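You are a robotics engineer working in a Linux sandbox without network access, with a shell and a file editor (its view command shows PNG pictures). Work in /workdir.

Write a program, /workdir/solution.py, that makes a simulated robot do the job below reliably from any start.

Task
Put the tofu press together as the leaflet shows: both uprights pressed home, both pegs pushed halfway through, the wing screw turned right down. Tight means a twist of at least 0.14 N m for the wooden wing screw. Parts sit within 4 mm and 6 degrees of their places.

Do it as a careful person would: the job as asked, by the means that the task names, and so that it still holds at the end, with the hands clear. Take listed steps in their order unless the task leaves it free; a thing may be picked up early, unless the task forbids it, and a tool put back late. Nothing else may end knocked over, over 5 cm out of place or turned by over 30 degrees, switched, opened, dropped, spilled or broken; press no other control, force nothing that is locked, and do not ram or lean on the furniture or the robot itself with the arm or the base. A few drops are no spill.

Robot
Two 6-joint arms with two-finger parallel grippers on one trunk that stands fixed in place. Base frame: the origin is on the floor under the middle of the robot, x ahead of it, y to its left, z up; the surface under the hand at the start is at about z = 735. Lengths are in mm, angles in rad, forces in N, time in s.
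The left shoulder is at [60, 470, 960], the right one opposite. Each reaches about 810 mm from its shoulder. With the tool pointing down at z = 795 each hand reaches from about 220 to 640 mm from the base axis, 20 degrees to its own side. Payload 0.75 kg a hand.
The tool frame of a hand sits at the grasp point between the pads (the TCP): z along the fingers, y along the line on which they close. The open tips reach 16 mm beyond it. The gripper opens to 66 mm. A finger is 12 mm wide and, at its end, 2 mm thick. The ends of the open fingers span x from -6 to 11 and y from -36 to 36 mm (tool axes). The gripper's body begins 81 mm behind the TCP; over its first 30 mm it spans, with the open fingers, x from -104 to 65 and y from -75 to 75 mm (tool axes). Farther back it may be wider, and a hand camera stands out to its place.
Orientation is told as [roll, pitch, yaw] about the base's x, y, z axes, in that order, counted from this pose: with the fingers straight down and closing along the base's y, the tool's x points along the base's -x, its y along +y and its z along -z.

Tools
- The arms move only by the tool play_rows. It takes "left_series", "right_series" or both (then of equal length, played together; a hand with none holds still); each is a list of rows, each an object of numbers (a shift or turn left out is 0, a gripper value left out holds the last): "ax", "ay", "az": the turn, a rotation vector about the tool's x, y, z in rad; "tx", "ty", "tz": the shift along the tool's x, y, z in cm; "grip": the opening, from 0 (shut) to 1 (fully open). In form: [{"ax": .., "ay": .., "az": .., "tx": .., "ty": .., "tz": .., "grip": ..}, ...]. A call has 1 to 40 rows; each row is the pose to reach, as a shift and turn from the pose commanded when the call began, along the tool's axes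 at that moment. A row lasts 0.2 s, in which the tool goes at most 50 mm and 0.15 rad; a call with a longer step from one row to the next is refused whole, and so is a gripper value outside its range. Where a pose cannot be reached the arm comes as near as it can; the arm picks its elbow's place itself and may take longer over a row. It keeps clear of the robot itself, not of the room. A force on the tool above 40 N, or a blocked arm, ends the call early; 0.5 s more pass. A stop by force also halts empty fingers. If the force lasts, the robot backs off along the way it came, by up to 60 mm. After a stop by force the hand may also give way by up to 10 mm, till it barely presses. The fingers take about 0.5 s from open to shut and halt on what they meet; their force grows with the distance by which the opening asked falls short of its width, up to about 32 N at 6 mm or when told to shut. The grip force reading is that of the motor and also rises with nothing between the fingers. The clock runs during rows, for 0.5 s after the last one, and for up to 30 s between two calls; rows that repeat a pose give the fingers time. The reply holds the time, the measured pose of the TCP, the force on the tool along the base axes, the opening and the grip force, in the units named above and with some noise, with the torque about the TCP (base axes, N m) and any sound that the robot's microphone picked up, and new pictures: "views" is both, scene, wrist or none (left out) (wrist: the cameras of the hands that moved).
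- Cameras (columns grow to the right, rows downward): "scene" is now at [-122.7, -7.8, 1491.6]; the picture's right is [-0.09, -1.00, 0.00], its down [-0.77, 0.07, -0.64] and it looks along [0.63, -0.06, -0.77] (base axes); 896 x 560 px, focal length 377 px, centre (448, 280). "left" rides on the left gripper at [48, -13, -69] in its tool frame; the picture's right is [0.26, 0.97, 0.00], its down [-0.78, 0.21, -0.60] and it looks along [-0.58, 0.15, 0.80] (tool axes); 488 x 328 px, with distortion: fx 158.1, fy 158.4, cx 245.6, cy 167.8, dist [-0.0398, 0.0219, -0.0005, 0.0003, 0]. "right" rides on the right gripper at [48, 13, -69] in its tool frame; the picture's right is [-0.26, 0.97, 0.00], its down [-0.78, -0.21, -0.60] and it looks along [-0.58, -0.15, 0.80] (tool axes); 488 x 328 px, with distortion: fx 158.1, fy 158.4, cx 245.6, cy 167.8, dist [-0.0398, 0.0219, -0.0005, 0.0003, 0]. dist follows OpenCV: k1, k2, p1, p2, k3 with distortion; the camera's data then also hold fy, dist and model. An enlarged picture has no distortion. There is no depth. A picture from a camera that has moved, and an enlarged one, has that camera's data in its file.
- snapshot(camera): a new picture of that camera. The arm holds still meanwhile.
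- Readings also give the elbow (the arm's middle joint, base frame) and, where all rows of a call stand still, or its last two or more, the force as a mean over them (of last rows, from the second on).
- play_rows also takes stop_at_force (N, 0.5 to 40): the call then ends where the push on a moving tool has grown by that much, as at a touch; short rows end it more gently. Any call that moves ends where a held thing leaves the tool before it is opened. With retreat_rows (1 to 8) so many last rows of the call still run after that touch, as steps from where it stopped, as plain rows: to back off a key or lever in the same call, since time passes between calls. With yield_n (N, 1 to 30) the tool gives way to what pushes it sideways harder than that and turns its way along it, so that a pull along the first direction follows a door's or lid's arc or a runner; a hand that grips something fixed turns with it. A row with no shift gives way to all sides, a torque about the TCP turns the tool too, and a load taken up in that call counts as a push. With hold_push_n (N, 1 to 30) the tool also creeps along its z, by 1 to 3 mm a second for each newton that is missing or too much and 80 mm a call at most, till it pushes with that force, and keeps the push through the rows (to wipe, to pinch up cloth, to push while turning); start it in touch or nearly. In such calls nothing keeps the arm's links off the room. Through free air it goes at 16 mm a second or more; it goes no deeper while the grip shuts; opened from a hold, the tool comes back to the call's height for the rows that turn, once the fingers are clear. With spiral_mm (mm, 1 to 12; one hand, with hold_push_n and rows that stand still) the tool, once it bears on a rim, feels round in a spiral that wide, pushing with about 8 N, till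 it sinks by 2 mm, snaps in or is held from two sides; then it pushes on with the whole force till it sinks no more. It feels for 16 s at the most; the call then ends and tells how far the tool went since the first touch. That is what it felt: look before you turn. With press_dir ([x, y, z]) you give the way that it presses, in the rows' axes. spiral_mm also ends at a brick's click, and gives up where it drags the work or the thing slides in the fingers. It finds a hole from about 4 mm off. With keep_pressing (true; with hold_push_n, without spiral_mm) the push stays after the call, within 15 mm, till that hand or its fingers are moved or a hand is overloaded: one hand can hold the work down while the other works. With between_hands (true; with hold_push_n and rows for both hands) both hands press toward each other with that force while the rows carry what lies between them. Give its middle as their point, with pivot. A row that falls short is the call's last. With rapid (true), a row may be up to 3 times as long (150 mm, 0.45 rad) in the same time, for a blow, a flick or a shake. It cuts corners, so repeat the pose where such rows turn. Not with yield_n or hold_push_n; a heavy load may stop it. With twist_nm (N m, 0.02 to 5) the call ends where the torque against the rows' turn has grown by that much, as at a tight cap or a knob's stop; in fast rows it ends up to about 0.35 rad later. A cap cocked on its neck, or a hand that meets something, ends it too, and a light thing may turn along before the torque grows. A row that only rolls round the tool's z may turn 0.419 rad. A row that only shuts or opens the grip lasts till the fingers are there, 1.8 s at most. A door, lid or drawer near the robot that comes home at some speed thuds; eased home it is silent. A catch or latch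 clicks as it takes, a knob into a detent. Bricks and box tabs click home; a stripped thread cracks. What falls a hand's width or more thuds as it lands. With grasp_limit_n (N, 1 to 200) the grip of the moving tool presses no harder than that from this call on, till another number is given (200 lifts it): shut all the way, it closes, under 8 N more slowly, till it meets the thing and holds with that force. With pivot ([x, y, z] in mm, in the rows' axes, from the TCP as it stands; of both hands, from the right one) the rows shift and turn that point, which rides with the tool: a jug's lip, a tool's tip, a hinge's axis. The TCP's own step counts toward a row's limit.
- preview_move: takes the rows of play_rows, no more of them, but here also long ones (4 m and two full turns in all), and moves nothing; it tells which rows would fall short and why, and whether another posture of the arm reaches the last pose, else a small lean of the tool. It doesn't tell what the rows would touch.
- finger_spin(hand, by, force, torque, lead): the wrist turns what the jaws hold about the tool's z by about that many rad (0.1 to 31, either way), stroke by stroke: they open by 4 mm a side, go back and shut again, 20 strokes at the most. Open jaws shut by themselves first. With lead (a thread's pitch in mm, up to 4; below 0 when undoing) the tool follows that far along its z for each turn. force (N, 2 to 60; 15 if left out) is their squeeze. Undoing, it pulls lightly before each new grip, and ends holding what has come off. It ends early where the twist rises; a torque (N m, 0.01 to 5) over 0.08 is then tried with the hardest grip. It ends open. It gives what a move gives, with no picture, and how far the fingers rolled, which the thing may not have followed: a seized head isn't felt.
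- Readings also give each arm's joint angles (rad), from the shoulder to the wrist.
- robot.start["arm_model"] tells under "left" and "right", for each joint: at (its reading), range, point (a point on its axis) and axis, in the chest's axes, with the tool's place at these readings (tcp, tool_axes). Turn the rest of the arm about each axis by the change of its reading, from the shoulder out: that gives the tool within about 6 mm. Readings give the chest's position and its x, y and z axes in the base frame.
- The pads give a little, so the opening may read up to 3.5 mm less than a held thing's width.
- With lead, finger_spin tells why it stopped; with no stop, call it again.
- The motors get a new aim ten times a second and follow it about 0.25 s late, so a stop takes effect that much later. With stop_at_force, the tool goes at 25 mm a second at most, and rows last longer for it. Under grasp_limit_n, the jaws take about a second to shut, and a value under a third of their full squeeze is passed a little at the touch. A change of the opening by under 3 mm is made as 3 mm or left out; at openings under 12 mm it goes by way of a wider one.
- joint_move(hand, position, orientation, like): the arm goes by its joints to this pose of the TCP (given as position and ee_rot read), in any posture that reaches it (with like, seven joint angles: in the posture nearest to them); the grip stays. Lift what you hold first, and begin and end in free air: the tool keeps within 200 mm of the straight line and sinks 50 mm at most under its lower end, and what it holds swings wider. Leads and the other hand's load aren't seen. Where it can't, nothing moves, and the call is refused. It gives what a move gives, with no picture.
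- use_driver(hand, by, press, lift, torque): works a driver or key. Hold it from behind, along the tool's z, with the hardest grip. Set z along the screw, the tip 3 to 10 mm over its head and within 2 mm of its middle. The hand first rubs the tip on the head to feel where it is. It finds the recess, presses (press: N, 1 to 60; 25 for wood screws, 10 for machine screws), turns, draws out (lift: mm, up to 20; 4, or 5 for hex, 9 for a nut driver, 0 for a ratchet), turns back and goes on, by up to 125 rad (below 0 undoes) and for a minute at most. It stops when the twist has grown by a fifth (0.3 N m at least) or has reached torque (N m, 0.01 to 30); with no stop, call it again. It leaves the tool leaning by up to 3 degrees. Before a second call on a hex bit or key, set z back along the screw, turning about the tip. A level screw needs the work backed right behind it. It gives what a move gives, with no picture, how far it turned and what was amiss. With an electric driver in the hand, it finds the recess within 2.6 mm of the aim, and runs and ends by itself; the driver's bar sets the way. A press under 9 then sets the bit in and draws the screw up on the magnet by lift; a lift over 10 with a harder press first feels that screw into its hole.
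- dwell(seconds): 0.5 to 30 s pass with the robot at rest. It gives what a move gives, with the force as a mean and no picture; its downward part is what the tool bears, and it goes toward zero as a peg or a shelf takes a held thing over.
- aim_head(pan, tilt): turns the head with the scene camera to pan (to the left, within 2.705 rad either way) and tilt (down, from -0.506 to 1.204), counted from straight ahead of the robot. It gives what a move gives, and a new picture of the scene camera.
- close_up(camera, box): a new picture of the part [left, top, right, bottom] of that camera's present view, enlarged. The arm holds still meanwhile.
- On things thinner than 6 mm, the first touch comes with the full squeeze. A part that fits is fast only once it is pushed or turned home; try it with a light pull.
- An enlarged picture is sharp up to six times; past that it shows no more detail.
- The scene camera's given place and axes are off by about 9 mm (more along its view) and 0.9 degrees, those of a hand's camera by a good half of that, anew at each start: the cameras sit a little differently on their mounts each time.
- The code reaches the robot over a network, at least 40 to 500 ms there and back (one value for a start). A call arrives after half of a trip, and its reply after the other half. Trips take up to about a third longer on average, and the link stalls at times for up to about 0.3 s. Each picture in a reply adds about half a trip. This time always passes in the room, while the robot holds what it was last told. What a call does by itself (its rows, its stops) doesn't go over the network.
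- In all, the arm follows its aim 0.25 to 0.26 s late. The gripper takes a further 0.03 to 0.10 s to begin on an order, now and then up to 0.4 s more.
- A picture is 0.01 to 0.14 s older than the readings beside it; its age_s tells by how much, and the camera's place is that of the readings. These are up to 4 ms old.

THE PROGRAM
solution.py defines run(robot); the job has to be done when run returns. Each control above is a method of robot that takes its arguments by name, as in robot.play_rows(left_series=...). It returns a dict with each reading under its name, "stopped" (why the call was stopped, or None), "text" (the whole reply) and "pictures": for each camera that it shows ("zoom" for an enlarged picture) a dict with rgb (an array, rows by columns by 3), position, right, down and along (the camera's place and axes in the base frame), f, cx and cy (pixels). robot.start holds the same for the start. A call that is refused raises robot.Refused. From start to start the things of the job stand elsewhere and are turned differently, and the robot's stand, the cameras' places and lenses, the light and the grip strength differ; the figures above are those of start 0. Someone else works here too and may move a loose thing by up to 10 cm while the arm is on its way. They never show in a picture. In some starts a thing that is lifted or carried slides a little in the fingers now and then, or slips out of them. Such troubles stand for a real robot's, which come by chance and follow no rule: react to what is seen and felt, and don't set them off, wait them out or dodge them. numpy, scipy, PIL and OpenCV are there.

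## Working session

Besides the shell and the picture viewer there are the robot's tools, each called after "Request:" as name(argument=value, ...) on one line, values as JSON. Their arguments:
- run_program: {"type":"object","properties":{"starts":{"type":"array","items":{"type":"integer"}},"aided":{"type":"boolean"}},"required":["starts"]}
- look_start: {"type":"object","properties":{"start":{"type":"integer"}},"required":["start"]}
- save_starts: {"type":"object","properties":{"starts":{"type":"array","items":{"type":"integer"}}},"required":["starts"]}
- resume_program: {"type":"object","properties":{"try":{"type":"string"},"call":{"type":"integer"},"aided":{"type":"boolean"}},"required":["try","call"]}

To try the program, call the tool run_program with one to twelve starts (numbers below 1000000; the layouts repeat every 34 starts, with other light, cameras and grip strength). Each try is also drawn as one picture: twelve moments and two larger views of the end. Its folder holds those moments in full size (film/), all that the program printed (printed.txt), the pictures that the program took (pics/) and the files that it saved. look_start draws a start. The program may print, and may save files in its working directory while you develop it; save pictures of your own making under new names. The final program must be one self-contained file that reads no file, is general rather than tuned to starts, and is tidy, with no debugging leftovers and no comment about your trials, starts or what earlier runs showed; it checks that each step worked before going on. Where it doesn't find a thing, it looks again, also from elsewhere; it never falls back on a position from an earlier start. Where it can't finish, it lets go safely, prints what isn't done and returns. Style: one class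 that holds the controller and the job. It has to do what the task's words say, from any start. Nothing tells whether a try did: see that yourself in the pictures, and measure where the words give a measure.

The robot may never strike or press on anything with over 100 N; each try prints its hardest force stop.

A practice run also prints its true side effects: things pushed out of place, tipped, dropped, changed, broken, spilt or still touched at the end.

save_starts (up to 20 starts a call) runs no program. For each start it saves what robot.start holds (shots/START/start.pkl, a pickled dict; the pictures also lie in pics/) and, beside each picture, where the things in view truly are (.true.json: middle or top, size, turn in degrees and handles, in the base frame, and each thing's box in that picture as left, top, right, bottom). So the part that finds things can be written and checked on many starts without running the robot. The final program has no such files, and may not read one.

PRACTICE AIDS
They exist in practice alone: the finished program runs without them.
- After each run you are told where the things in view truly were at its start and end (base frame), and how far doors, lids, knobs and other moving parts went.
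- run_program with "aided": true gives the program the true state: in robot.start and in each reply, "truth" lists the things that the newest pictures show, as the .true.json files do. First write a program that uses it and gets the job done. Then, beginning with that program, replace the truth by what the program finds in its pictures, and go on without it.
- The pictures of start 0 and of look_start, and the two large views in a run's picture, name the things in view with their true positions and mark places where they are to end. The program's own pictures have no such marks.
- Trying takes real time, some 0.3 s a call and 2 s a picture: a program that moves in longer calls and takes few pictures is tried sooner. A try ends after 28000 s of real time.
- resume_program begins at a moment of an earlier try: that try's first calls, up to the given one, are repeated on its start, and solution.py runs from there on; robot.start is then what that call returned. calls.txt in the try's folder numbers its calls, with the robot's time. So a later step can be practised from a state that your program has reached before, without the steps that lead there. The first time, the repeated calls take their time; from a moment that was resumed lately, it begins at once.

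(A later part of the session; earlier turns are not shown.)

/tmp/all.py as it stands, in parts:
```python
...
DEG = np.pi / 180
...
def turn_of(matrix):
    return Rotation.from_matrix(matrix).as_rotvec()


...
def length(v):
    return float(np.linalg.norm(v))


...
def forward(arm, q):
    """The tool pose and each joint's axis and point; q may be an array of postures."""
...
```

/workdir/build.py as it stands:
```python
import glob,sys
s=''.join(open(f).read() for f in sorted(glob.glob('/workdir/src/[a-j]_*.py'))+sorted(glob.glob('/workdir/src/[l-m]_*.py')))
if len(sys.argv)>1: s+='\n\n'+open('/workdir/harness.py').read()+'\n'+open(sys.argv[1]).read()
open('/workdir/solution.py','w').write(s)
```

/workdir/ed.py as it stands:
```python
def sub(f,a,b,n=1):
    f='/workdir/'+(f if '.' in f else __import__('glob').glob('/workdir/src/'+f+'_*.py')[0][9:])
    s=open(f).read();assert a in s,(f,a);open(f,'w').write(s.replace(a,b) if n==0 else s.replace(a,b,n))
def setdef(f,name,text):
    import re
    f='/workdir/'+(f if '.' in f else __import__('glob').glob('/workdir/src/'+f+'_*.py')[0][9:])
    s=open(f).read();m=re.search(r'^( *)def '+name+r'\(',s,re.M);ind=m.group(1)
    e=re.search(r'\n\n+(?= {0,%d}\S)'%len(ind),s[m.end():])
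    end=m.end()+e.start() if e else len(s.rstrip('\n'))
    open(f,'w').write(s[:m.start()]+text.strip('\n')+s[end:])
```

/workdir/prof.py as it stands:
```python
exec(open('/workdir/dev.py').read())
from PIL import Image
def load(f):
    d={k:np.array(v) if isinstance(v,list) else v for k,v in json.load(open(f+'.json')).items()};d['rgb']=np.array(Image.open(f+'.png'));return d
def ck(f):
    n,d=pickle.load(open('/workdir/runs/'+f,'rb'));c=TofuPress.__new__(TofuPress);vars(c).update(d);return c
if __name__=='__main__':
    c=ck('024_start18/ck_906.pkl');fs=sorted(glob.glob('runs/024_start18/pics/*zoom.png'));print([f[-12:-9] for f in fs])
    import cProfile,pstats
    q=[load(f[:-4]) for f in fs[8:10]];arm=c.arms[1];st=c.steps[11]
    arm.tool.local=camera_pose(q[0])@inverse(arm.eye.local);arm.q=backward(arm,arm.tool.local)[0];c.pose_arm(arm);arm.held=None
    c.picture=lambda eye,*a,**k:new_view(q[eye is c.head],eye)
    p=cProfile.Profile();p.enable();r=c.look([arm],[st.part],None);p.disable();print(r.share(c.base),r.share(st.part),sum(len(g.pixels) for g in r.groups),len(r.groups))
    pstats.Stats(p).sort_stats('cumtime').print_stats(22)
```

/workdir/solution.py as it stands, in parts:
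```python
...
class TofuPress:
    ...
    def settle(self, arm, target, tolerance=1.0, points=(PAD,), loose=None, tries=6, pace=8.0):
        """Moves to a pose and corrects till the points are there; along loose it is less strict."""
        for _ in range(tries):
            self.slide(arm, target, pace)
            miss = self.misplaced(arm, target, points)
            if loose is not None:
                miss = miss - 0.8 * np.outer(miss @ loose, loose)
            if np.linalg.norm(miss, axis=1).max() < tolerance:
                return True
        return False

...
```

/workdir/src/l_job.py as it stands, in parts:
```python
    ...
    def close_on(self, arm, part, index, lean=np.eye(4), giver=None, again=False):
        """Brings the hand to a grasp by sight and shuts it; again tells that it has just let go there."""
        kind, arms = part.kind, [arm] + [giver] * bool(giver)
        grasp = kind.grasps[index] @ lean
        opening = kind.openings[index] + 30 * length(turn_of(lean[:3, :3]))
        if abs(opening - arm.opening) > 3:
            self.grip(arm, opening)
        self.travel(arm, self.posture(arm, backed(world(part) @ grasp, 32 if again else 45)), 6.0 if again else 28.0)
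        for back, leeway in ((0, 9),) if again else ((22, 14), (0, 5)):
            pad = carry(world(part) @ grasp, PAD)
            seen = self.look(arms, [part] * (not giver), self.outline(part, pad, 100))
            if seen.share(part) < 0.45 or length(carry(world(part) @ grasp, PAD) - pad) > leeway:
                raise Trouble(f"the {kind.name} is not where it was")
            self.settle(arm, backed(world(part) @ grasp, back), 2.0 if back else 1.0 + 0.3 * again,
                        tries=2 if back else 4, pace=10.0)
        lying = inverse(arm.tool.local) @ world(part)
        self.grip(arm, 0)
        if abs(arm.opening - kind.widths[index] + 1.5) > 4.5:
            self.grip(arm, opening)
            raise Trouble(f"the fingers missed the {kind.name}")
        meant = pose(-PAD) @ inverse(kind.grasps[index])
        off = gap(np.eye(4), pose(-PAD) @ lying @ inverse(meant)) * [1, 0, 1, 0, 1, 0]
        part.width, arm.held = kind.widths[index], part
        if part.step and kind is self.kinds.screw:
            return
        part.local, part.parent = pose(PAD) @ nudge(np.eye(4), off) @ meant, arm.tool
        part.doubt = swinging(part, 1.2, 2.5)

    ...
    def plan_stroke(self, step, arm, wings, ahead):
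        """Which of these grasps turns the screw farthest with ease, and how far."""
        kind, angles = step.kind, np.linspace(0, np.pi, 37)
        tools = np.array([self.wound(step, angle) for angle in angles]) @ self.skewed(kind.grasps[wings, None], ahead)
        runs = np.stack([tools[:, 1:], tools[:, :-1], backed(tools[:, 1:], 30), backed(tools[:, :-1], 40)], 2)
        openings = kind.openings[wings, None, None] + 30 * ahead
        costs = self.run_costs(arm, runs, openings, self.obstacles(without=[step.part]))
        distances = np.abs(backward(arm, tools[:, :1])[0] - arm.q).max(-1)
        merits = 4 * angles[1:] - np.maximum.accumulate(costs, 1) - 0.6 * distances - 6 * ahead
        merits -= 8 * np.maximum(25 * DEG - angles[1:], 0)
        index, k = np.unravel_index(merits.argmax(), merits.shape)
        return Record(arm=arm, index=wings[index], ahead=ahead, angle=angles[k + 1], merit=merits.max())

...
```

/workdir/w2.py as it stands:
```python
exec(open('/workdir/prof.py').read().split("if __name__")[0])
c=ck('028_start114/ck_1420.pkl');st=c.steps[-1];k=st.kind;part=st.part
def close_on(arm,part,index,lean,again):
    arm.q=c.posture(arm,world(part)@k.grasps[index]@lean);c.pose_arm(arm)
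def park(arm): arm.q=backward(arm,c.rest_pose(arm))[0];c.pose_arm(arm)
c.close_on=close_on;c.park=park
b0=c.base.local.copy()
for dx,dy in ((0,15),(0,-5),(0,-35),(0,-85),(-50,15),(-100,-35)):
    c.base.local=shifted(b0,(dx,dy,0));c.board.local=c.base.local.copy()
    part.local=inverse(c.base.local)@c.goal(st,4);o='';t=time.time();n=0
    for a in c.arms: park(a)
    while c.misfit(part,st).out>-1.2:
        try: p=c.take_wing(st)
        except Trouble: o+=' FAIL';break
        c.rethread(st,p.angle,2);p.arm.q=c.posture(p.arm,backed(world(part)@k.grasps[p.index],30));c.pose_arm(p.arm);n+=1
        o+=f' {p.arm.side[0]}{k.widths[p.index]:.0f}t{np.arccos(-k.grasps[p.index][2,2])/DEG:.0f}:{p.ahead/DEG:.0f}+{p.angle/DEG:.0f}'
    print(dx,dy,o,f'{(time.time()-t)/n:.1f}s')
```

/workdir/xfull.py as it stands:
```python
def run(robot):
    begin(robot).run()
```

```bash
cd /workdir; cat > /tmp/e2.py <<'E'
from ed import *
sub('l','merits -= 8 * np.maximum(25 * DEG - angles[1:], 0)','merits -= 30 * np.maximum(30 * DEG - angles[1:], 0)')
sub('l','''        opening = kind.openings[index] + 30 * length(turn_of(lean[:3, :3]))
''','''        extra = 30 * length(turn_of(lean[:3, :3]))
        opening = kind.openings[index] + extra
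''')
sub('l','if abs(arm.opening - kind.widths[index] + 1.5) > 4.5:','if not -6 < arm.opening - kind.widths[index] < 3 + extra * bool(part.step):')
E
PYTHONPATH=. python3 /tmp/e2.py; python3 w2.py; grep -n "settle" runs/028_start114/printed.txt | head -40;  grep -v look runs/028_start114/printed.txt | head -60 | cut -c1-170
```

```text
0 15  l54t50:0+75 l15t50:16+75 l15t50:0+5 l54t70:0+45 l54t50:0+35 l15t50:24+65 l15t50:0+10 l54t70:0+45 0.9s
0 -5  l54t70:0+30 l54t50:0+35 l15t70:24+30 l15t50:0+35 r54t70:0+25 r15t50:16+65 l15t50:16+65 r54t70:0+15 r15t50:24+55 0.8s
0 -35  r15t50:8+80 l15t50:24+40 r54t70:0+30 r15t50:8+80 l15t50:24+35 r54t70:0+35 r15t50:8+75 0.7s
0 -85  r15t50:0+105 r54t40:0+75 r15t50:0+105 r54t40:0+75 r15t50:0+105 0.7s
-50 15  l54t50:0+95 l15t40:0+80 l54t50:0+100 l15t40:0+80 l54t50:0+100 0.7s
-100 -35  r15t40:0+100 r54t40:0+90 r15t40:0+90 r54t40:0+90 r15t40:0+90 0.9s
19:  settle 40 x2 False tol 2.0 miss 2.2
25:  settle 52 x2 False tol 0.5 miss 2.3
27:  settle 61 x7 False tol 0.5 miss 2.9
38:  settle 86 x4 True tol 1.0 miss 0.2
43:  settle 95 x2 False tol 0.5 miss 2.0
45:  settle 104 x7 False tol 0.5 miss 2.2
61:  settle 135 x2 False tol 0.5 miss 3.1
63:  settle 144 x7 False tol 0.5 miss 0.7
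78:  settle 181 x4 False tol 1.0 miss 2.0
84:  settle 201 x4 True tol 1.0 miss 0.8
88:  settle 211 x2 False tol 0.5 miss 4.8
90:  settle 220 x7 False tol 0.5 miss 3.1
109:  settle 265 x2 False tol 1.0 miss 6.5
126:  settle 305 x3 False tol 1.0 miss 1.4
130:  settle 322 x3 False tol 1.0 miss 2.0
180:  settle 411 x2 False tol 0.8 miss 2.6
182:  settle 417 x4 True tol 0.8 miss 3.6
197:  settle 452 x2 False tol 2.0 miss 2.6
199:  settle 457 x3 True tol 1.0 miss 0.8
204:  settle 466 x2 False tol 0.5 miss 1.4
206:  settle 475 x7 False tol 0.5 miss 0.9
228:  settle 531 x2 False tol 0.5 miss 1.5
230:  settle 540 x7 False tol 0.5 miss 2.1
243:  settle 562 x2 False tol 2.0 miss 3.0
245:  settle 567 x3 True tol 1.0 miss 0.3
250:  settle 576 x2 False tol 0.7 miss 3.2
252:  settle 585 x7 False tol 0.7 miss 3.7
274:  settle 638 x2 False tol 0.6 miss 0.9
276:  settle 647 x7 False tol 0.6 miss 1.1
289:  settle 677 x4 False tol 1.0 miss 2.1
294:  settle 686 x2 False tol 0.6 miss 1.9
296:  settle 695 x7 False tol 0.6 miss 1.6
312:  settle 740 x4 True tol 1.0 miss 0.7
342:  settle 815 x3 True tol 1.3 miss 0.3
347:  settle 832 x4 True tol 1.0 miss 1.0
351:  settle 844 x2 False tol 2.0 miss 3.2
356:  settle 858 x4 False tol 1.3 miss 2.2
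360:  settle 869 x4 True tol 1.3 miss 0.9
364:  settle 881 x4 True tol 1.3 miss 0.7
371:  settle 900 x4 False tol 1.3 miss 1.7
  find 7 beam [ 671.3 -388.1  759.1] [-0.  0.  1.] 0.79
  find 8 plate [ 550.8 -233.8  766.5] [-0.  0.  1.] 0.93
  find 9 upright [419.1 447.6 759.4] [-0.9  0.3 -0. ] 0.89
  find 10 upright [437.4 314.6 811.6] [ 0.8  0.5 -0.3] 0.64
  find 11 block [ 379.1 -394.   774.5] [ 0. -0.  1.] 0.86
  find 12 wing screw [ 452.3 -309.3  766.5] [-0.9 -0.3 -0.3] 0.71
  base [586.5  11.2 771. ] [ 0.3 -0.1 -0.1  1.1 -0.8 -1.1] [ 0.3  0.1  0.1 -2.1  1.1  2.7]
== ck 34 prepared t=92.5 real=147
## far long side
  plan long side left cost 10.8 direct True w14.6 pad [-4.  77.7 27. ] tilt 50 (0.0s)
  plan long side left cost 10.3 direct True w14.6 pad [-4.  77.7 27. ] tilt 40 (0.0s)
  settle 40 x2 False tol 2.0 miss 2.2
  grasp 44 left w14.6 gap 13.4 F26.1 tilt 40
== ck 47 fetched t=109.1 real=185
  settle 52 x2 False tol 0.5 miss 2.3
  settle 61 x7 False tol 0.5 miss 2.9
  feed 69 10.1/1.8 8.2/1.2 7.2/1.0 5.6/1.0 6.3/1.1 1.9/0.4 2.8/1.2 0.8/0.2 1.4/1.0 F [ 0.3 -0.7  3.3]
 held far long side: out 1.0 lag 1.3 aside 0.9 askew 0.4
 DONE far long side: out -0.2 lag 0.3 aside 1.2 askew 0.7
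== ck 75  t=146.7 real=267
## near long side
  plan long side left cost 3.8 direct True w10.0 pad [ 0. 25. 21.] tilt 40 (0.0s)
  settle 86 x4 True tol 1.0 miss 0.2
  grasp 87 left w10.0 gap 9.1 F26.2 tilt 40
== ck 90 fetched t=167.8 real=310
  settle 95 x2 False tol 0.5 miss 2.0
  settle 104 x7 False tol 0.5 miss 2.2
  feed 110 7.3/0.8 5.6/0.7 5.5/0.9 4.7/1.1 3.4/1.0 1.5/0.6 -0.3/0.9 F [-12.5   6.9   3.7]
 held near long side: out -0.4 lag -0.3 aside 0.5 askew 0.6
 DONE near long side: out -0.5 lag -0.5 aside 0.2 askew 0.4
== ck 116  t=202.5 real=389
## left short side
  plan short side left cost 2.5 direct True w10.0 pad [  0.   0. -18.] tilt 40 (0.1s)
  plan short side left cost 2.7 direct True w10.0 pad [  0.   0. -18.] tilt 40 (0.1s)
  grasp 127 left w10.0 gap 9.0 F27.0 tilt 40
== ck 130 fetched t=223.7 real=430
  settle 135 x2 False tol 0.5 miss 3.1
  settle 144 x7 False tol 0.5 miss 0.7
  feed 147 63.0/0.5 56.9/1.2 56.1/0.1 52.6/0.7 F [ 9.  -8.9 -0.6]
  feed 157 52.4/1.1 42.8/0.7 33.9/0.9 32.9/0.9 28.8/0.3 27.2/0.4 25.5/0.4 24.4/0.7 22.7/0.5 F [0.6 0.1 3. ]
  feed 164 22.4/0.7 13.4/0.8 4.8/0.7 3.3/0.6 2.1/1.0 0.4/1.1 F [ 2.4 -1.6  3.7]
 held left short side: out 0.3 lag 0.4 aside 1.1 askew 0.2
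 DONE left short side: out -0.4 lag -0.1 aside 0.6 askew 0.4
== ck 170  t=274.8 real=558
## right short side
  plan short side left cost 10.9 direct False w10.0 pad [  0.  16. -18.] tilt 40 (1.9s)
  settle 181 x4 False tol 1.0 miss 2.0
  grasp 182 left w10.0 gap 9.0 F25.8 tilt 40
  meet cost 10.5 w10.0 pad [  0. -14. -23.] at [430.1 -53.3 858.2] (0.4s)
  settle 201 x4 True tol 1.0 miss 0.8
  grasp 202 right w10.0 gap 9.0 F25.5 tilt 45
== ck 206 fetched t=341.1 real=691
  settle 211 x2 False tol 0.5 miss 4.8
  settle 220 x7 False tol 0.5 miss 3.1
  feed 224 65.8/1.0 61.0/0.8 56.9/0.8 54.4/0.6 51.6/0.8 F [1.5 2.4 3.3]
  feed 233 51.4/0.9 39.8/0.6 33.5/0.7 31.4/0.7 29.3/0.4 27.0/0.7 24.6/0.5 22.3/0.6 F [-7.2 -7.8  2.9]
  feed 240 22.1/0.4 12.1/0.5 4.5/0.4 2.2/0.7 0.9/0.4 0.6/0.3 F [-5.8 -5.2  4.7]
 held right short side: out 0.3 lag 0.5 aside 0.3 askew 0.4
 DONE right short side: out -0.8 lag -0.4 aside 0.6 askew 0.4
== ck 246  t=392.7 real=815
```

```bash
cd /workdir; cat > w3.py <<'E'
exec(open('/workdir/prof.py').read().split("if __name__")[0])
np.set_printoptions(precision=1,suppress=True,linewidth=200)
c=ck('028_start114/ck_1420.pkl')
for n,side,q0,t,q,aim,b,a,k,F in c.log:
    if any(lo<=n<=hi for lo,hi in ((55,61),(98,104),(214,220),(579,585),(1083,1086))):
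        arm=c.arms[side=='right'];e=(forward(arm,q)[0]-forward(arm,t)[0])[:3,3]
        print(n,'want',(t-q0)*1e3,'err',(q-t)*1e3,'xyz',e,'q4 %.2f'%t[4], 'bias',b[:,1:3].ravel()*1e3)
E
python3 w3.py
```

```text
55 want [ 0.8  0.1  8.1 -9.5 -7.6  8.2] err [-1.2 -0.4 -0.9  3.2  3.4 -7.5] xyz [-0.   0.8  0.1] q4 0.93 bias [ 2.9  5.9 -1.3  8.1]
56 want [ 1.2  0.5  0.8 -3.2 -3.3  7.5] err [-1.5 -1.7 -5.5  2.2 -2.7 -4.6] xyz [ 1.6 -0.7  3.3] q4 0.93 bias [ 2.9  5.7 -1.3  7.5]
57 want [ 1.4  1.7  5.5 -2.2  2.7  4.6] err [-1.2 -0.   1.2 -3.   2.5  2.7] xyz [ 0.3  1.5 -0.4] q4 0.93 bias [ 2.7  5.  -1.5  6.4]
58 want [ 1.2  0.1 -1.2  2.9 -2.5 -2.7] err [-1.   0.8  3.4  1.2 -8.2  3.2] xyz [ 0.4 -0.3 -1.4] q4 0.93 bias [ 2.7  5.2 -1.5  7.1]
59 want [ 1.  -0.8 -3.5 -1.2  8.3 -3.2] err [ -1.1  -2.6  14.7  -4.2 -11.9   1. ] xyz [-0.2  0.9 -2.8] q4 0.93 bias [ 2.7  6.4 -1.5  7.8]
60 want [  1.1   2.7 -14.8   4.1  12.   -1. ] err [ -1.3   8.8 -24.8   4.7  17.1  -5.7] xyz [1.5 0.4 2. ] q4 0.93 bias [ 2.2 13.6 -1.9 10.7]
61 want [  1.2  -8.5  24.5  -4.8 -17.    5.7] err [-1.   0.4 -1.9 -4.1  0.4  9.5] xyz [1.  0.8 0.8] q4 0.93 bias [4.6 6.4 4.2 7.8]
98 want [ -0.6  -0.   10.7  10.3  -9.4 -11.4] err [  0.6   0.4 -10.1  -4.5   6.4   2.1] xyz [ 0.8 -0.7  2.6] q4 1.01 bias [ 5.6 -1.3 -1.7  2.8]
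99 want [-0.7 -0.3  9.8  4.6 -6.1 -1.9] err [ 0.3  0.3  3.   1.9  0.4 -6.4] xyz [-0.9  0.1 -1. ] q4 1.01 bias [ 5.6 -3.8 -1.7 -3.2]
100 want [-0.3 -0.  -3.5 -1.9  0.   6.6] err [ 0.5  0.3  1.1 -6.2 -3.8  2.4] xyz [ 0.5  0.6 -1.1] q4 1.01 bias [ 5.7 -3.  -1.7 -1.4]
101 want [-0.6 -0.2 -1.4  6.3  4.1 -2.3] err [ 0.6 -0.8  0.7 -5.3 -1.6  3.4] xyz [ 0.2  0.4 -0.2] q4 1.01 bias [ 5.7 -2.4 -1.7 -1.2]
102 want [-0.6  0.8 -0.8  5.3  1.7 -3.4] err [ 0.1  0.2 -1.6  0.5  4.1  2. ] xyz [-0.5 -0.1  0.4] q4 1.01 bias [ 5.6 -2.1 -1.7 -1. ]
103 want [-0.1 -0.1  1.4 -0.5 -3.9 -1.9] err [ 0.4 -1.9  2.2  3.4 -3.3 -9.8] xyz [ 0.1 -0.6  0.9] q4 1.01 bias [ 5.7 -2.4 -1.6 -1.2]
104 want [-0.4  2.  -2.5 -3.4  3.7  9.9] err [ 0.7  3.5 -3.  -3.   3.7  8.8] xyz [-0.6  0.  -1.6] q4 1.01 bias [ 5.6 -2.  -1.7 -0.4]
214 want [ -0.2  -3.4   9.9  -2.1 -18.2   2.4] err [ 0.9  4.  -4.7  0.9 -1.   0.4] xyz [ 0.1  1.2 -0.9] q4 0.99 bias [-0.1  1.5  1.2  4.8]
215 want [-0.8 -3.9  4.6 -1.   0.9 -0.3] err [ 0.4  0.4  3.   6.8  3.2 -6. ] xyz [-1.6 -0.2 -2.2] q4 0.99 bias [2.7 0.3 2.3 2. ]
216 want [-0.4 -0.4 -3.  -6.9 -3.2  6.1] err [ 0.2  1.  -4.6  7.1  2.  -3.8] xyz [-0.5  1.   0.4] q4 0.99 bias [3.  1.1 2.5 3.7]
217 want [-0.2 -1.   4.6 -7.2 -2.   3.9] err [-0.1 -0.3  7.9 -1.7 -4.2 11.9] xyz [-0.5 -0.6 -2.4] q4 0.99 bias [ 3.1 -1.7  2.5  2.6]
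218 want [  0.1   0.4  -7.9   1.5   4.2 -11.8] err [-0.  -0.6  2.4  0.3  4.9 -1.2] xyz [-0.7 -1.1 -0.9] q4 0.99 bias [3.  0.2 2.5 7.4]
219 want [ 0.   0.7 -2.4 -0.4 -4.9  1.2] err [ -0.1  -0.1 -10.5   3.2   7.4  -4.3] xyz [0.5 0.5 3.3] q4 0.99 bias [2.9 1.6 2.4 7.9]
220 want [ 0.1  0.1 10.5 -3.2 -7.4  4.3] err [-0.5 -0.7 -7.7  4.4  3.2 -2.8] xyz [0.5 0.7 2.9] q4 0.99 bias [ 2.9 -4.7  2.4  5.4]
579 want [-1.5  6.  -1.6  9.   3.2 -1.8] err [ 0.8 -0.9  3.8 -2.3  2.1 -2.1] xyz [-1.3  0.  -1.2] q4 1.07 bias [ 3.7  7.6 -0.6  5.7]
580 want [-0.8  1.  -4.   2.3 -2.   2.1] err [ 0.1 -0.9 -6.5 -0.9  1.6  3.7] xyz [0.6 0.4 2.9] q4 1.07 bias [ 3.5  9.4 -1.3  6.6]
581 want [-0.1  1.   6.3  0.9 -1.5 -3.6] err [ 0.7 -1.5  0.  -4.7  2.5  4.4] xyz [-0.8  0.   0.3] q4 1.07 bias [ 3.3  5.5 -1.5  5. ]
582 want [-0.7  1.6 -0.2  4.6 -2.4 -4.4] err [ 0.1  5.7 -1.1 -0.2 -0.7 -2.5] xyz [ 0.1  0.  -3.3] q4 1.07 bias [ 3.   5.5 -2.   5. ]
583 want [-0.1 -5.6  0.9  0.1  0.7  2.6] err [ 0.2  5.1 -0.9 -4.1  1.4  0.4] xyz [-0.4 -0.2 -3.6] q4 1.07 bias [4.5 5.4 1.  5. ]
584 want [-0.2 -5.1  0.8  4.  -1.3 -0.3] err [ 0.  -1.9 12.5  0.7 -1.5 -1.5] xyz [-1.5 -0.7 -3.3] q4 1.07 bias [8.1 5.3 2.5 4.8]
585 want [ -0.    2.  -12.8  -0.8   1.6   1.6] err [ 0.2 -2.   3.4 -9.9  0.1  5.1] xyz [-0.6 -0.8 -1.5] q4 1.07 bias [6.8 7.  2.  7.1]
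1083 want [ -41.3  146.7 -268.9   51.9   32.8 -123.1] err [ -0.7 -12.7   3.4  10.3   1.   -5.2] xyz [-0.2  0.4  5.6] q4 1.10 bias [ 7.  -7.1  6.7  0.7]
1084 want [  0.7  11.6  -1.  -10.4  -1.6   5.6] err [ -0.8  10.6 -11.7  14.    3.2  -6. ] xyz [-0.1  0.3 -5.1] q4 1.10 bias [ 3.7 -5.1 -1.7  1.5]
1085 want [  0.8 -10.7  11.8 -14.   -3.3   6. ] err [ -0.2   0.3 -15.6  10.6   3.7 -13. ] xyz [ 0.4 -0.6  3.9] q4 1.10 bias [ 6.6 -8.   5.7 -0.4]
1086 want [  0.2  -0.4  15.7 -10.6  -3.7  13. ] err [ -0.9  -0.5 -16.2   8.8   2.9 -10.4] xyz [ 0.8 -0.5  5. ] q4 1.10 bias [  6.9 -10.9   5.8  -7.6]
```

```bash
cd /workdir; cat > /tmp/e3.py <<'E'
from ed import *
sub('h','''        """Moves to a pose and corrects till the points are there; along loose it is less strict."""
        for _ in range(tries):''','''        """Moves to a pose and corrects till the points are there. It is less strict along loose, and
        with each further try."""
        for k in range(tries):''')
sub('h','miss - 0.8 * np.outer','miss - 0.85 * np.outer')
sub('h','.max() < tolerance:','.max() < tolerance * (1 + 0.2 * k):')
E
PYTHONPATH=. python3 /tmp/e3.py; python3 build.py xfull.py; python3 -c "import ast;ast.parse(open('solution.py').read())"
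```

```text
(no output)
```

Request:
run_program(starts=[109,114,112,106])

```text
start 109: the program ran to its end; ended at 1757 s after 1025 calls; force stops 0; side effects: none; picture: runs/029_start109/film.png
truly, at the start (base frame, mm): long mould side middle [675.0, 270.0, 780.0], turned -90.0 degrees; short mould side middle [560.0, 270.0, 777.0], turned -90.0 degrees; locking peg middle [435.0, -230.0, 761.0], turned -90.0 degrees; long mould side middle [620.0, 270.0, 780.0], turned -90.0 degrees; short mould side middle [505.0, 270.0, 777.0], turned -90.0 degrees; locking peg middle [435.0, -285.0, 761.0], turned -90.0 degrees; pressing plate middle [564.0, -246.0, 766.0], turned 103.0 degrees; press beam middle [668.0, -335.0, 759.0], turned -90.0 degrees; press upright middle [419.0, 421.0, 760.0], turned 90.0 degrees; press upright middle [374.0, 207.0, 760.0], turned 166.0 degrees; wooden wing screw middle [590.0, -386.0, 762.0], turned 90.0 degrees; tofu press board middle [540.0, -30.0, 753.0], turned -90.0 degrees; tofu press base middle [590.0, -30.0, 759.0], turned -90.0 degrees
truly, at the end (base frame, mm): long mould side middle [619.0, -13.0, 798.0], turned -116.0 degrees; short mould side middle [635.0, -93.0, 801.0], turned 154.0 degrees; locking peg middle [647.0, 104.0, 775.0], turned 68.0 degrees; long mould side middle [709.0, -56.0, 798.0], turned -116.0 degrees; short mould side middle [692.0, 24.0, 801.0], turned -26.0 degrees; locking peg middle [712.0, 63.0, 876.0], turned 64.0 degrees; pressing plate middle [666.0, -35.0, 790.0], turned 64.0 degrees; pressure block middle [667.0, -35.0, 809.0], turned -88.0 degrees; press beam middle [664.0, -35.0, 859.0], turned -116.0 degrees; press upright middle [712.0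, 63.0, 824.0], turned 64.0 degrees; press upright middle [617.0, -131.0, 824.0], turned -115.0 degrees; wooden wing screw middle [591.0, -387.0, 762.0], turned 90.0 degrees; nine-dot tile middle [298.0, 660.0, 740.0], turned 0.0 degrees; seven-dot tile middle [328.0, 660.0, 740.0], turned 0.0 degrees; eight-dot tile middle [267.0, 660.0, 740.0], turned 0.0 degrees; six-dot tile middle [358.0, 660.0, 740.0], turned -1.0 degrees
.4/0.0 | upright 0.0/0.1 0.91 | peg 0.4/0.5 0.79
  settle 953 x5 True tol 0.6 miss 0.4
  feed 957 54.9/0.8 50.8/0.7 48.0/1.3 46.3/1.5 46.0/1.7 F [-12.9   9.6   5.1]
  look 959 all 0.82 base 0.98 3.0/1.1 | tool 0.3/0.0 | upright 0.0/0.1 0.92 | peg 0.5/0.7 0.76
  feed 965 55.3/1.1 51.9/1.7 48.8/1.1 45.9/1.5 45.5/1.4 F [-12.5  10.1   4. ]
  look 967 all 0.80 base 0.99 3.2/1.3 | tool 0.4/0.0 | upright 0.3/0.2 0.85 | peg 2.5/3.4 0.64
  settle 974 x6 True tol 0.6 miss 0.8
  feed 979 54.9/1.8 52.0/1.6 49.9/2.5 48.1/4.2 46.2/4.3 46.0/3.7 F [-4.3  2.6 -0.5]
  look 981 all 0.82 base 0.97 2.9/1.2 | tool 0.5/0.1 | upright 0.2/0.2 0.90 | peg 6.2/9.7 0.73
  settle 986 x4 True tol 0.6 miss 0.7
  feed 991 55.2/0.8 52.2/2.0 49.6/1.9 47.4/2.6 46.3/2.7 45.2/1.6 F [-5.1  4.2  1. ]
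  look 993 all 0.84 base 0.92 0.8/0.1 | tool 0.3/0.1 | upright 0.2/0.1 0.96 | peg 1.2/1.7 0.84
  feed 999 45.7/1.2 36.0/1.9 25.8/1.8 15.9/1.5 5.0/1.1 2.0/0.9 -0.2/0.9 F [-10.9   4.8   6.9]
  look 1001 all 0.84 base 0.84 0.3/0.1 | tool 0.4/0.0 | upright 0.2/0.1 0.85 | peg 1.5/1.8 0.91
 held left peg: out -0.9 lag -0.8 aside 0.7 askew 1.7
  look 1006 all 0.86 base 0.96 0.1/0.0 | peg 1.2/0.1 0.91 | upright 0.1/0.1 0.94
 PUSH left peg: out -2.2 lag -2.2 aside 0.6 askew 0.1
  look 1010 all 0.86 base 0.88 0.0/0.0 | tool 0.9/0.2 | peg 0.1/0.0 0.90
  look 1014 all 0.86 base 0.56 0.0/0.0 | tool 0.7/0.1 | peg 0.1/0.0 0.91
  settle 1018 x4 True tol 1.0 miss 0.4
  grasp 1019 left w8.0 gap 7.3 F31.5 tilt 80
 held left peg: out -0.3 lag -0.3 aside 0.3 askew 0.4
  look 1025 all 0.86 base 0.96 0.0/0.0 | peg 0.2/0.3 0.93 | upright 0.0/0.1 0.94
 DONE left peg: out -0.5 lag -0.5 aside 0.6 askew 0.3
== ck 1025  t=1756.8 real=4017
## right peg
  plan peg left cost inf direct True w8.0 pad [  0.   0. -34.] tilt 84 (2.6s)
  forget peg
right peg: no peg is in sight that could be taken
== ck 1025 trouble t=1756.8 real=4020
CAP
 END far long side: out -0.7 lag -0.6 aside 0.7 askew 0.3
 END near long side: out -0.9 lag -0.6 aside 1.0 askew 0.4
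 END left short side: out -0.0 lag 0.4 aside 1.8 askew 0.8
 END right short side: out -0.6 lag -0.3 aside 0.6 askew 0.3
 END plate: out 0.1 lag 0.7 aside 0.5 askew 0.6
 END block: out 0.1 lag 0.3 aside 2.2 askew 0.4
 END left upright: out -0.7 lag -0.5 aside 0.5 askew 0.6
 END right upright: out 0.2 lag 0.2 aside 0.2 askew 0.2
 END beam: out -0.0 lag 0.2 aside 0.7 askew 0.5
 END left peg: out -0.5 lag -0.5 aside 0.6 askew 0.3
base [675.9 -10.3 771.2] -24.9 t=1756.8 calls 1025 real=4020

start 114: the program ran to its end; ended at 2053 s after 1145 calls; force stops 0; side effects: none; picture: runs/029_start114/film.png
truly, at the start (base frame, mm): long mould side middle [675.0, 320.0, 780.0], turned -90.0 degrees; short mould side middle [560.0, 320.0, 777.0], turned -90.0 degrees; locking peg middle [435.0, -180.0, 761.0], turned -90.0 degrees; long mould side middle [620.0, 320.0, 780.0], turned -90.0 degrees; short mould side middle [505.0, 320.0, 777.0], turned -90.0 degrees; locking peg middle [435.0, -235.0, 761.0], turned -90.0 degrees; pressing plate middle [555.0, -225.0, 766.0], turned -90.0 degrees; pressure block middle [383.0, -385.0, 775.0], turned 150.0 degrees; press beam middle [675.0, -379.0, 759.0], turned -100.0 degrees; press upright middle [423.0, 456.0, 760.0], turned 94.0 degrees; press upright middle [445.0, 322.0, 818.0], turned -81.0 degrees; wooden wing screw middle [459.0, -303.0, 762.0], turned -75.0 degrees; tofu press board middle [540.0, 20.0, 753.0], turned -90.0 degrees; tofu press base middle [590.0, 20.0, 759.0], turned -90.0 degrees
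truly, at the end (base frame, mm): long mould side middle [637.0, 10.0, 798.0], turned -111.0 degrees; short mould side middle [614.0, 89.0, 801.0], turned -21.0 degrees; locking peg middle [629.0, 128.0, 876.0], turned 68.0 degrees; long mould side middle [544.0, 46.0, 798.0], turned -111.0 degrees; short mould side middle [567.0, -33.0, 801.0], turned -22.0 degrees; locking peg middle [550.0, -72.0, 876.0], turned -113.0 degrees; pressing plate middle [591.0, 28.0, 790.0], turned -112.0 degrees; pressure block middle [591.0, 28.0, 809.0], turned -107.0 degrees; press beam middle [591.0, 28.0, 859.0], turned -112.0 degrees; press upright middle [551.0, -72.0, 824.0], turned 69.0 degrees; press upright middle [630.0, 128.0, 824.0], turned -112.0 degrees; wooden wing screw middle [591.0, 28.0, 873.0], turned 70.0 degrees; nine-dot tile middle [298.0, 710.0, 740.0], turned 0.0 degrees; seven-dot tile middle [328.0, 710.0, 740.0], turned 0.0 degrees; eight-dot tile middle [267.0, 710.0, 740.0], turned 0.0 degrees; six-dot tile middle [359.0, 710.0, 740.0], turned -1.0 degrees
ase 0.91
  best_match 1103 wing screw 0.85
  look 1104 all 0.81 base 0.86 0.4/0.3 | wing screw 0.2/0.6 0.85 | beam 0.2/0.3 0.97
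== ck 1104 wind t=1971.3 real=4070
  look 1108 all 0.79 base 0.85 0.0/0.0 | tool 0.6/0.1 | wing screw 0.1/0.1 0.76
  look 1111 all 0.79 base 0.81 0.0/0.0 | tool 0.5/0.1 | wing screw 0.1/0.1 0.77
  grasp 1114 left w54.0 gap 52.9 F26.6 tilt 50
  stroke 1115 9 halted False out 0.7 head -23 base -16.8 Tz 0.90 gap 53.2
  look 1119 all 0.77 base 0.89 3.0/4.5 | tool 0.4/0.1 | wing screw 0.0/6.0 0.71 | beam 0.3/0.2 0.93
 DONE wing screw: out 0.7 lag 0.7 aside 0.3 askew 0.1
== ck 1119  t=2001.4 real=4133
## left peg
  look 1123 all 0.80 base 0.97 0.1/0.0 | peg 1.3/0.9 0.80 | upright 0.1/0.1 0.96
 DONE left peg: out 0.3 lag 0.4 aside 0.8 askew 0.9
== ck 1123  t=2013.7 real=4156
## right peg
  look 1124 all 0.80 base 0.90 0.1/0.0 | peg 4.2/1.9 0.86 | upright 0.4/0.2 0.84
 PUSH right peg: out 3.7 lag 3.8 aside 0.9 askew 1.9
  look 1128 all 0.79 base 0.88 0.1/0.0 | tool 0.3/0.1 | peg 0.2/0.0 0.89
  look 1132 all 0.80 base 0.88 0.1/0.0 | tool 0.5/0.1 | peg 0.1/0.0 0.87
  settle 1135 x3 True tol 1.0 miss 1.1
  grasp 1136 right w8.0 gap 7.4 F25.6 tilt 32
  settle 1139 x3 True tol 1.0 miss 1.3
 held right peg: out 1.2 lag 1.3 aside 0.5 askew 1.8
  look 1144 all 0.81 base 0.89 0.0/0.0 | peg 0.1/2.1 0.91 | upright 0.2/0.1 0.83
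 DONE right peg: out 1.2 lag 1.4 aside 0.6 askew 2.1
== ck 1144  t=2051.9 real=4236
  look 1145 all 0.90 base 0.90 0.0/0.0 | long side 0.0/0.0 0.00 | long side 0.7/0.1 0.94 | short side 0.6/0.3 0.90 | short side 0.8/0.4 0.89 | plate 0.1/0.1 0.86 | block 0.2/0.0 0.81 | upright 0.2/0.1 0.97 | upright 0.1/0.1 0.85 | beam 0.1/0.1 0.95 | peg 0.1/0.1 0.85 | peg 0.2/0.2 0.91 | wing screw 0.4/0.8 0.80
The tofu press is put together.
 END far long side: out -0.7 lag -0.5 aside 0.8 askew 0.3
 END near long side: out -1.1 lag -0.9 aside 0.9 askew 0.2
 END left short side: out -0.8 lag -0.6 aside 0.9 askew 0.3
 END right short side: out -0.8 lag -0.7 aside 0.6 askew 0.2
 END plate: out -0.5 lag 0.3 aside 0.4 askew 0.9
 END block: out -0.5 lag -0.3 aside 1.1 askew 0.5
 END left upright: out 0.1 lag 0.1 aside 0.6 askew 0.3
 END right upright: out -0.3 lag -0.3 aside 0.5 askew 0.2
 END beam: out -0.2 lag 0.2 aside 0.4 askew 0.5
 END left peg: out 0.2 lag 0.3 aside 1.0 askew 1.0
 END right peg: out 1.0 lag 1.2 aside 0.6 askew 2.2
 END wing screw: out 0.5 lag 0.5 aside 0.1 askew 0.1
base [587.1  18.9 771.2] -21.3 t=2051.9 calls 1145 real=4239

start 112: the program ran to its end; ended at 1562 s after 868 calls; force stops 0; side effects: none; picture: runs/029_start112/film.png
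truly, at the start (base frame, mm): long mould side middle [675.0, 220.0, 780.0], turned -90.0 degrees; short mould side middle [560.0, 220.0, 777.0], turned -90.0 degrees; locking peg middle [435.0, -280.0, 761.0], turned -90.0 degrees; long mould side middle [620.0, 220.0, 780.0], turned -90.0 degrees; short mould side middle [505.0, 220.0, 777.0], turned -90.0 degrees; locking peg middle [435.0, -335.0, 761.0], turned -90.0 degrees; pressing plate middle [415.0, -134.0, 766.0], turned 129.0 degrees; pressure block middle [569.0, -528.0, 775.0], turned 11.0 degrees; press beam middle [660.0, -371.0, 759.0], turned 82.0 degrees; press upright middle [479.0, 349.0, 760.0], turned 130.0 degrees; press upright middle [405.0, 246.0, 760.0], turned 61.0 degrees; wooden wing screw middle [405.0, -412.0, 762.0], turned -118.0 degrees; tofu press board middle [540.0, -80.0, 753.0], turned -90.0 degrees; tofu press base middle [590.0, -80.0, 759.0], turned -90.0 degrees
truly, at the end (base frame, mm): long mould side middle [536.0, -80.0, 798.0], turned -91.0 degrees; short mould side middle [585.0, -146.0, 801.0], turned 179.0 degrees; locking peg middle [590.0, 28.0, 876.0], turned 89.0 degrees; long mould side middle [636.0, -81.0, 798.0], turned -91.0 degrees; short mould side middle [586.0, -15.0, 801.0], turned -1.0 degrees; locking peg middle [586.0, -189.0, 876.0], turned -91.0 degrees; pressing plate middle [584.0, -82.0, 790.0], turned 89.0 degrees; pressure block middle [585.0, -82.0, 809.0], turned -29.0 degrees; press beam middle [586.0, -81.0, 859.0], turned 89.0 degrees; press upright middle [584.0, -188.0, 824.0], turned -91.0 degrees; press upright middle [588.0, 28.0, 824.0], turned 89.0 degrees; wooden wing screw middle [586.0, -81.0, 873.0], turned 102.0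 degrees; nine-dot tile middle [298.0, 610.0, 740.0], turned 0.0 degrees; seven-dot tile middle [328.0, 610.0, 740.0], turned 0.0 degrees; eight-dot tile middle [267.0, 610.0, 740.0], turned 0.0 degrees; six-dot tile middle [358.0, 610.0, 740.0], turned -1.0 degrees
ut 0.0 head 23 base 0.2 Tz 0.26 gap 52.8
  look 831 all 0.78 base 0.94 0.1/0.0 | tool 0.6/0.1 | wing screw 0.2/1.0 0.61
  stroke 832 9 halted False out -0.0 head 13 base 0.2 Tz 0.35 gap 52.8
  look 834 all 0.79 base 0.93 0.0/0.1 | tool 0.4/0.1 | wing screw 0.1/0.2 0.68
  stroke 835 5 halted False out -0.1 head 8 base 0.2 Tz 0.61 gap 52.8
  look 837 all 0.79 base 0.86 0.2/0.0 | tool 0.4/0.1 | wing screw 0.2/0.1 0.69
  stroke 838 5 halted False out 0.0 head 5 base 0.1 Tz 0.98 gap 53.2
  look 842 all 0.84 base 0.96 1.7/1.7 | tool 0.6/0.1 | wing screw 0.1/7.7 0.83 | beam 0.3/0.2 0.95
 DONE wing screw: out 0.0 lag 0.1 aside 0.3 askew 0.1
== ck 842  t=1508.7 real=3192
## left peg
  look 846 all 0.86 base 0.92 0.2/0.0 | peg 2.9/1.0 0.89 | upright 0.1/0.1 0.92
 PUSH left peg: out 4.2 lag 4.3 aside 0.6 askew 1.0
  look 851 all 0.82 base 0.93 0.1/0.0 | tool 0.7/0.2 | peg 0.2/0.1 0.89
  look 854 all 0.82 base 0.93 0.0/0.0 | tool 0.2/0.0 | peg 0.1/0.0 0.89
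  grasp 857 left w8.0 gap 7.2 F33.1 tilt 76
  settle 860 x3 False tol 1.0 miss 1.5
 held left peg: out -0.8 lag -0.7 aside 1.4 askew 1.2
  look 866 all 0.87 base 0.91 0.1/0.0 | peg 0.2/0.3 0.90 | upright 0.1/0.1 0.97
 DONE left peg: out -0.7 lag -0.7 aside 0.6 askew 0.3
== ck 866  t=1559.7 real=3290
## right peg
  look 867 all 0.85 base 0.81 0.0/0.0 | peg 0.6/0.3 0.88 | upright 0.1/0.0 0.94
 DONE right peg: out -0.9 lag -0.9 aside 0.7 askew 0.3
== ck 867  t=1559.7 real=3293
  look 868 all 0.93 base 0.93 0.2/0.0 | long side 0.0/0.0 0.49 | long side 0.3/0.9 0.96 | short side 0.6/0.4 0.95 | short side 0.4/0.4 0.91 | plate 0.2/0.4 0.99 | block 0.3/0.1 0.96 | upright 0.2/0.1 0.95 | upright 0.2/0.1 0.94 | beam 0.4/0.1 0.98 | peg 0.7/0.1 0.90 | peg 0.4/0.1 0.89 | wing screw 0.2/0.3 0.81
The tofu press is put together.
 END far long side: out -0.9 lag -0.5 aside 0.5 askew 1.9
 END near long side: out -1.3 lag -0.7 aside 0.9 askew 1.0
 END left short side: out -0.9 lag -0.4 aside 0.6 askew 0.5
 END right short side: out 0.1 lag 1.3 aside 0.6 askew 1.1
 END plate: out -0.8 lag -0.1 aside 2.9 askew 0.8
 END block: out -0.6 lag -0.4 aside 0.3 askew 0.6
 END left upright: out -0.7 lag -0.6 aside 0.0 askew 0.3
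 END right upright: out -0.3 lag -0.1 aside 0.7 askew 0.6
 END beam: out -0.1 lag 0.3 aside 0.7 askew 0.8
 END left peg: out -1.3 lag -1.3 aside 0.7 askew 0.4
 END right peg: out -1.3 lag -1.3 aside 0.9 askew 0.3
 END wing screw: out 0.0 lag 0.1 aside 0.2 askew 0.1
base [586.2 -83.4 771.4] -1.6 t=1559.7 calls 868 real=3296

start 106: the program ran to its end; ended at 717 s after 289 calls; force stops 0; side effects: none; picture: runs/029_start106/film.png
truly, at the start (base frame, mm): long mould side middle [575.0, 270.0, 780.0], turned -90.0 degrees; short mould side middle [460.0, 270.0, 777.0], turned -90.0 degrees; locking peg middle [335.0, -230.0, 761.0], turned -90.0 degrees; long mould side middle [520.0, 270.0, 780.0], turned -90.0 degrees; short mould side middle [405.0, 270.0, 777.0], turned -90.0 degrees; locking peg middle [335.0, -285.0, 761.0], turned -90.0 degrees; pressing plate middle [483.0, -299.0, 766.0], turned 89.0 degrees; pressure block middle [443.0, -531.0, 757.0], turned -2.0 degrees; press beam middle [568.0, -335.0, 759.0], turned -90.0 degrees; press upright middle [288.0, 276.0, 760.0], turned -165.0 degrees; press upright middle [351.0, 270.0, 818.0], turned -134.0 degrees; wooden wing screw middle [274.0, -423.0, 762.0], turned -136.0 degrees; tofu press board middle [440.0, -30.0, 753.0], turned -90.0 degrees; tofu press base middle [490.0, -30.0, 759.0], turned -90.0 degrees; tofu press leaflet middle [736.0, -28.0, 868.0], turned -93.0 degrees; tea cloth middle [713.0, 405.0, 754.0], its own corners [[748.0, 460.0, 736.0], [735.0, 341.0, 736.0], [699.0, 419.0, 776.0], [701.0, 517.0, 736.0]], 24% lying open
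truly, at the end (base frame, mm): long mould side middle [548.0, 262.0, 770.0], turned -92.0 degrees; short mould side middle [460.0, 270.0, 777.0], turned -90.0 degrees; locking peg middle [335.0, -230.0, 761.0], turned -90.0 degrees; long mould side middle [540.0, -31.0, 798.0], turned -90.0 degrees; short mould side middle [405.0, 270.0, 777.0], turned -90.0 degrees; locking peg middle [335.0, -285.0, 761.0], turned -90.0 degrees; pressing plate middle [483.0, -299.0, 766.0], turned 89.0 degrees; pressure block middle [443.0, -531.0, 757.0], turned -2.0 degrees; press beam middle [560.0, -326.0, 759.0], turned -106.0 degrees; press upright middle [288.0, 276.0, 760.0], turned -165.0 degrees; press upright middle [351.0, 270.0, 818.0], turned -134.0 degrees; wooden wing screw middle [274.0, -423.0, 762.0], turned -136.0 degrees; five-dot tile middle [289.0, 660.0, 740.0], turned 0.0 degrees; one-bamboo tile middle [320.0, 660.0, 740.0], turned 0.0 degrees; six-dot tile middle [258.0, 660.0, 740.0], turned -1.0 degrees; four-dot tile middle [350.0, 660.0, 740.0], turned -1.0 degrees
long side right cost 9.4 direct False w10.0 pad [  0. -76. -14.] tilt 51 (0.1s)
  look 189 all 0.75 base 0.98 0.3/0.0 | tool 0.2/0.0 | long side 27.5/27.0 0.40
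near long side: the long side is not where it was
== ck 189 trouble t=452.9 real=1009
  best_match 194 base 0.85
  forget long side
  find 194 long side NONE
  look 197 all 0.92 base 0.93 0.7/0.2 | tool 0.2/0.2
  find 199 long side NONE
  look 204 all 0.86 base 0.89 0.3/0.1 | tool 0.4/0.1
  find 207 long side [ 617.7 -345.7  773.9] [-0.5  0.1  0.9] 0.46
  plan long side right cost 1.9 direct True w10.0 pad [ 0.  0. 21.] tilt 43 (0.1s)
  look 213 all 0.66 base 0.99 0.4/0.0 | tool 0.7/0.1 | long side 11.3/10.4 0.49
near long side: the long side is not where it was
== ck 213 trouble t=520.7 real=1129
  best_match 218 base 0.86
  forget long side
  find 218 long side NONE
  look 221 all 0.91 base 0.93 0.5/0.1 | tool 0.1/0.2
  find 223 long side NONE
  look 228 all 0.85 base 0.89 0.3/0.1 | tool 0.3/0.1
  find 231 long side [ 612.8 -315.2  772.6] [ 0.6 -0.1 -0.8] 0.42
  plan long side right cost 9.0 direct False w10.0 pad [  0.  48. -21.] tilt 47 (0.1s)
  look 237 all 0.93 base 0.98 0.3/0.0 | tool 1.3/0.2 | long side 14.0/8.5 0.86
near long side: the long side is not where it was
== ck 237 trouble t=589.0 real=1244
  best_match 241 base 0.86
  look 244 all 0.91 base 0.93 0.6/0.1 | tool 0.2/0.3
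  look 251 all 0.85 base 0.87 0.3/0.1 | tool 0.3/0.1
  plan long side left cost inf direct True w10.0 pad [  0. -48.  21.] tilt 39 (0.1s)
  forget long side
near long side: no long side is in sight that could be taken
== ck 255 trouble t=634.7 real=1320
  best_match 257 base 0.85
  find 257 long side NONE
  look 260 all 0.91 base 0.93 0.6/0.0 | tool 0.3/0.1
  find 262 long side NONE
  look 267 all 0.85 base 0.87 0.1/0.0 | tool 0.1/0.0
  find 270 long side [ 606.2 -340.5  776.1] [ 0.6 -0.2 -0.8] 0.60
  plan long side right cost 8.6 direct False w10.0 pad [  0.  25. -21.] tilt 59 (0.1s)
  look 276 all 0.56 base 0.98 0.4/0.0 | tool 0.7/0.1 | long side 6.7/8.2 0.46
  look 280 all 0.75 base 0.99 0.1/0.0 | tool 0.8/0.4 | long side 1.2/0.7 0.66
  settle 284 x4 False tol 1.0 miss 14.6
near long side: the fingers missed the long side
the near long side could not be fitted
Not done: near long side, left short side, right short side, plate, block, left upright, right upright, beam, left peg, right peg, wing screw
 END far long side: out -0.0 lag 0.1 aside 0.8 askew 0.2
base [491.4 -31.1 771. ] -0.3 t=717.2 calls 289 real=1478
```

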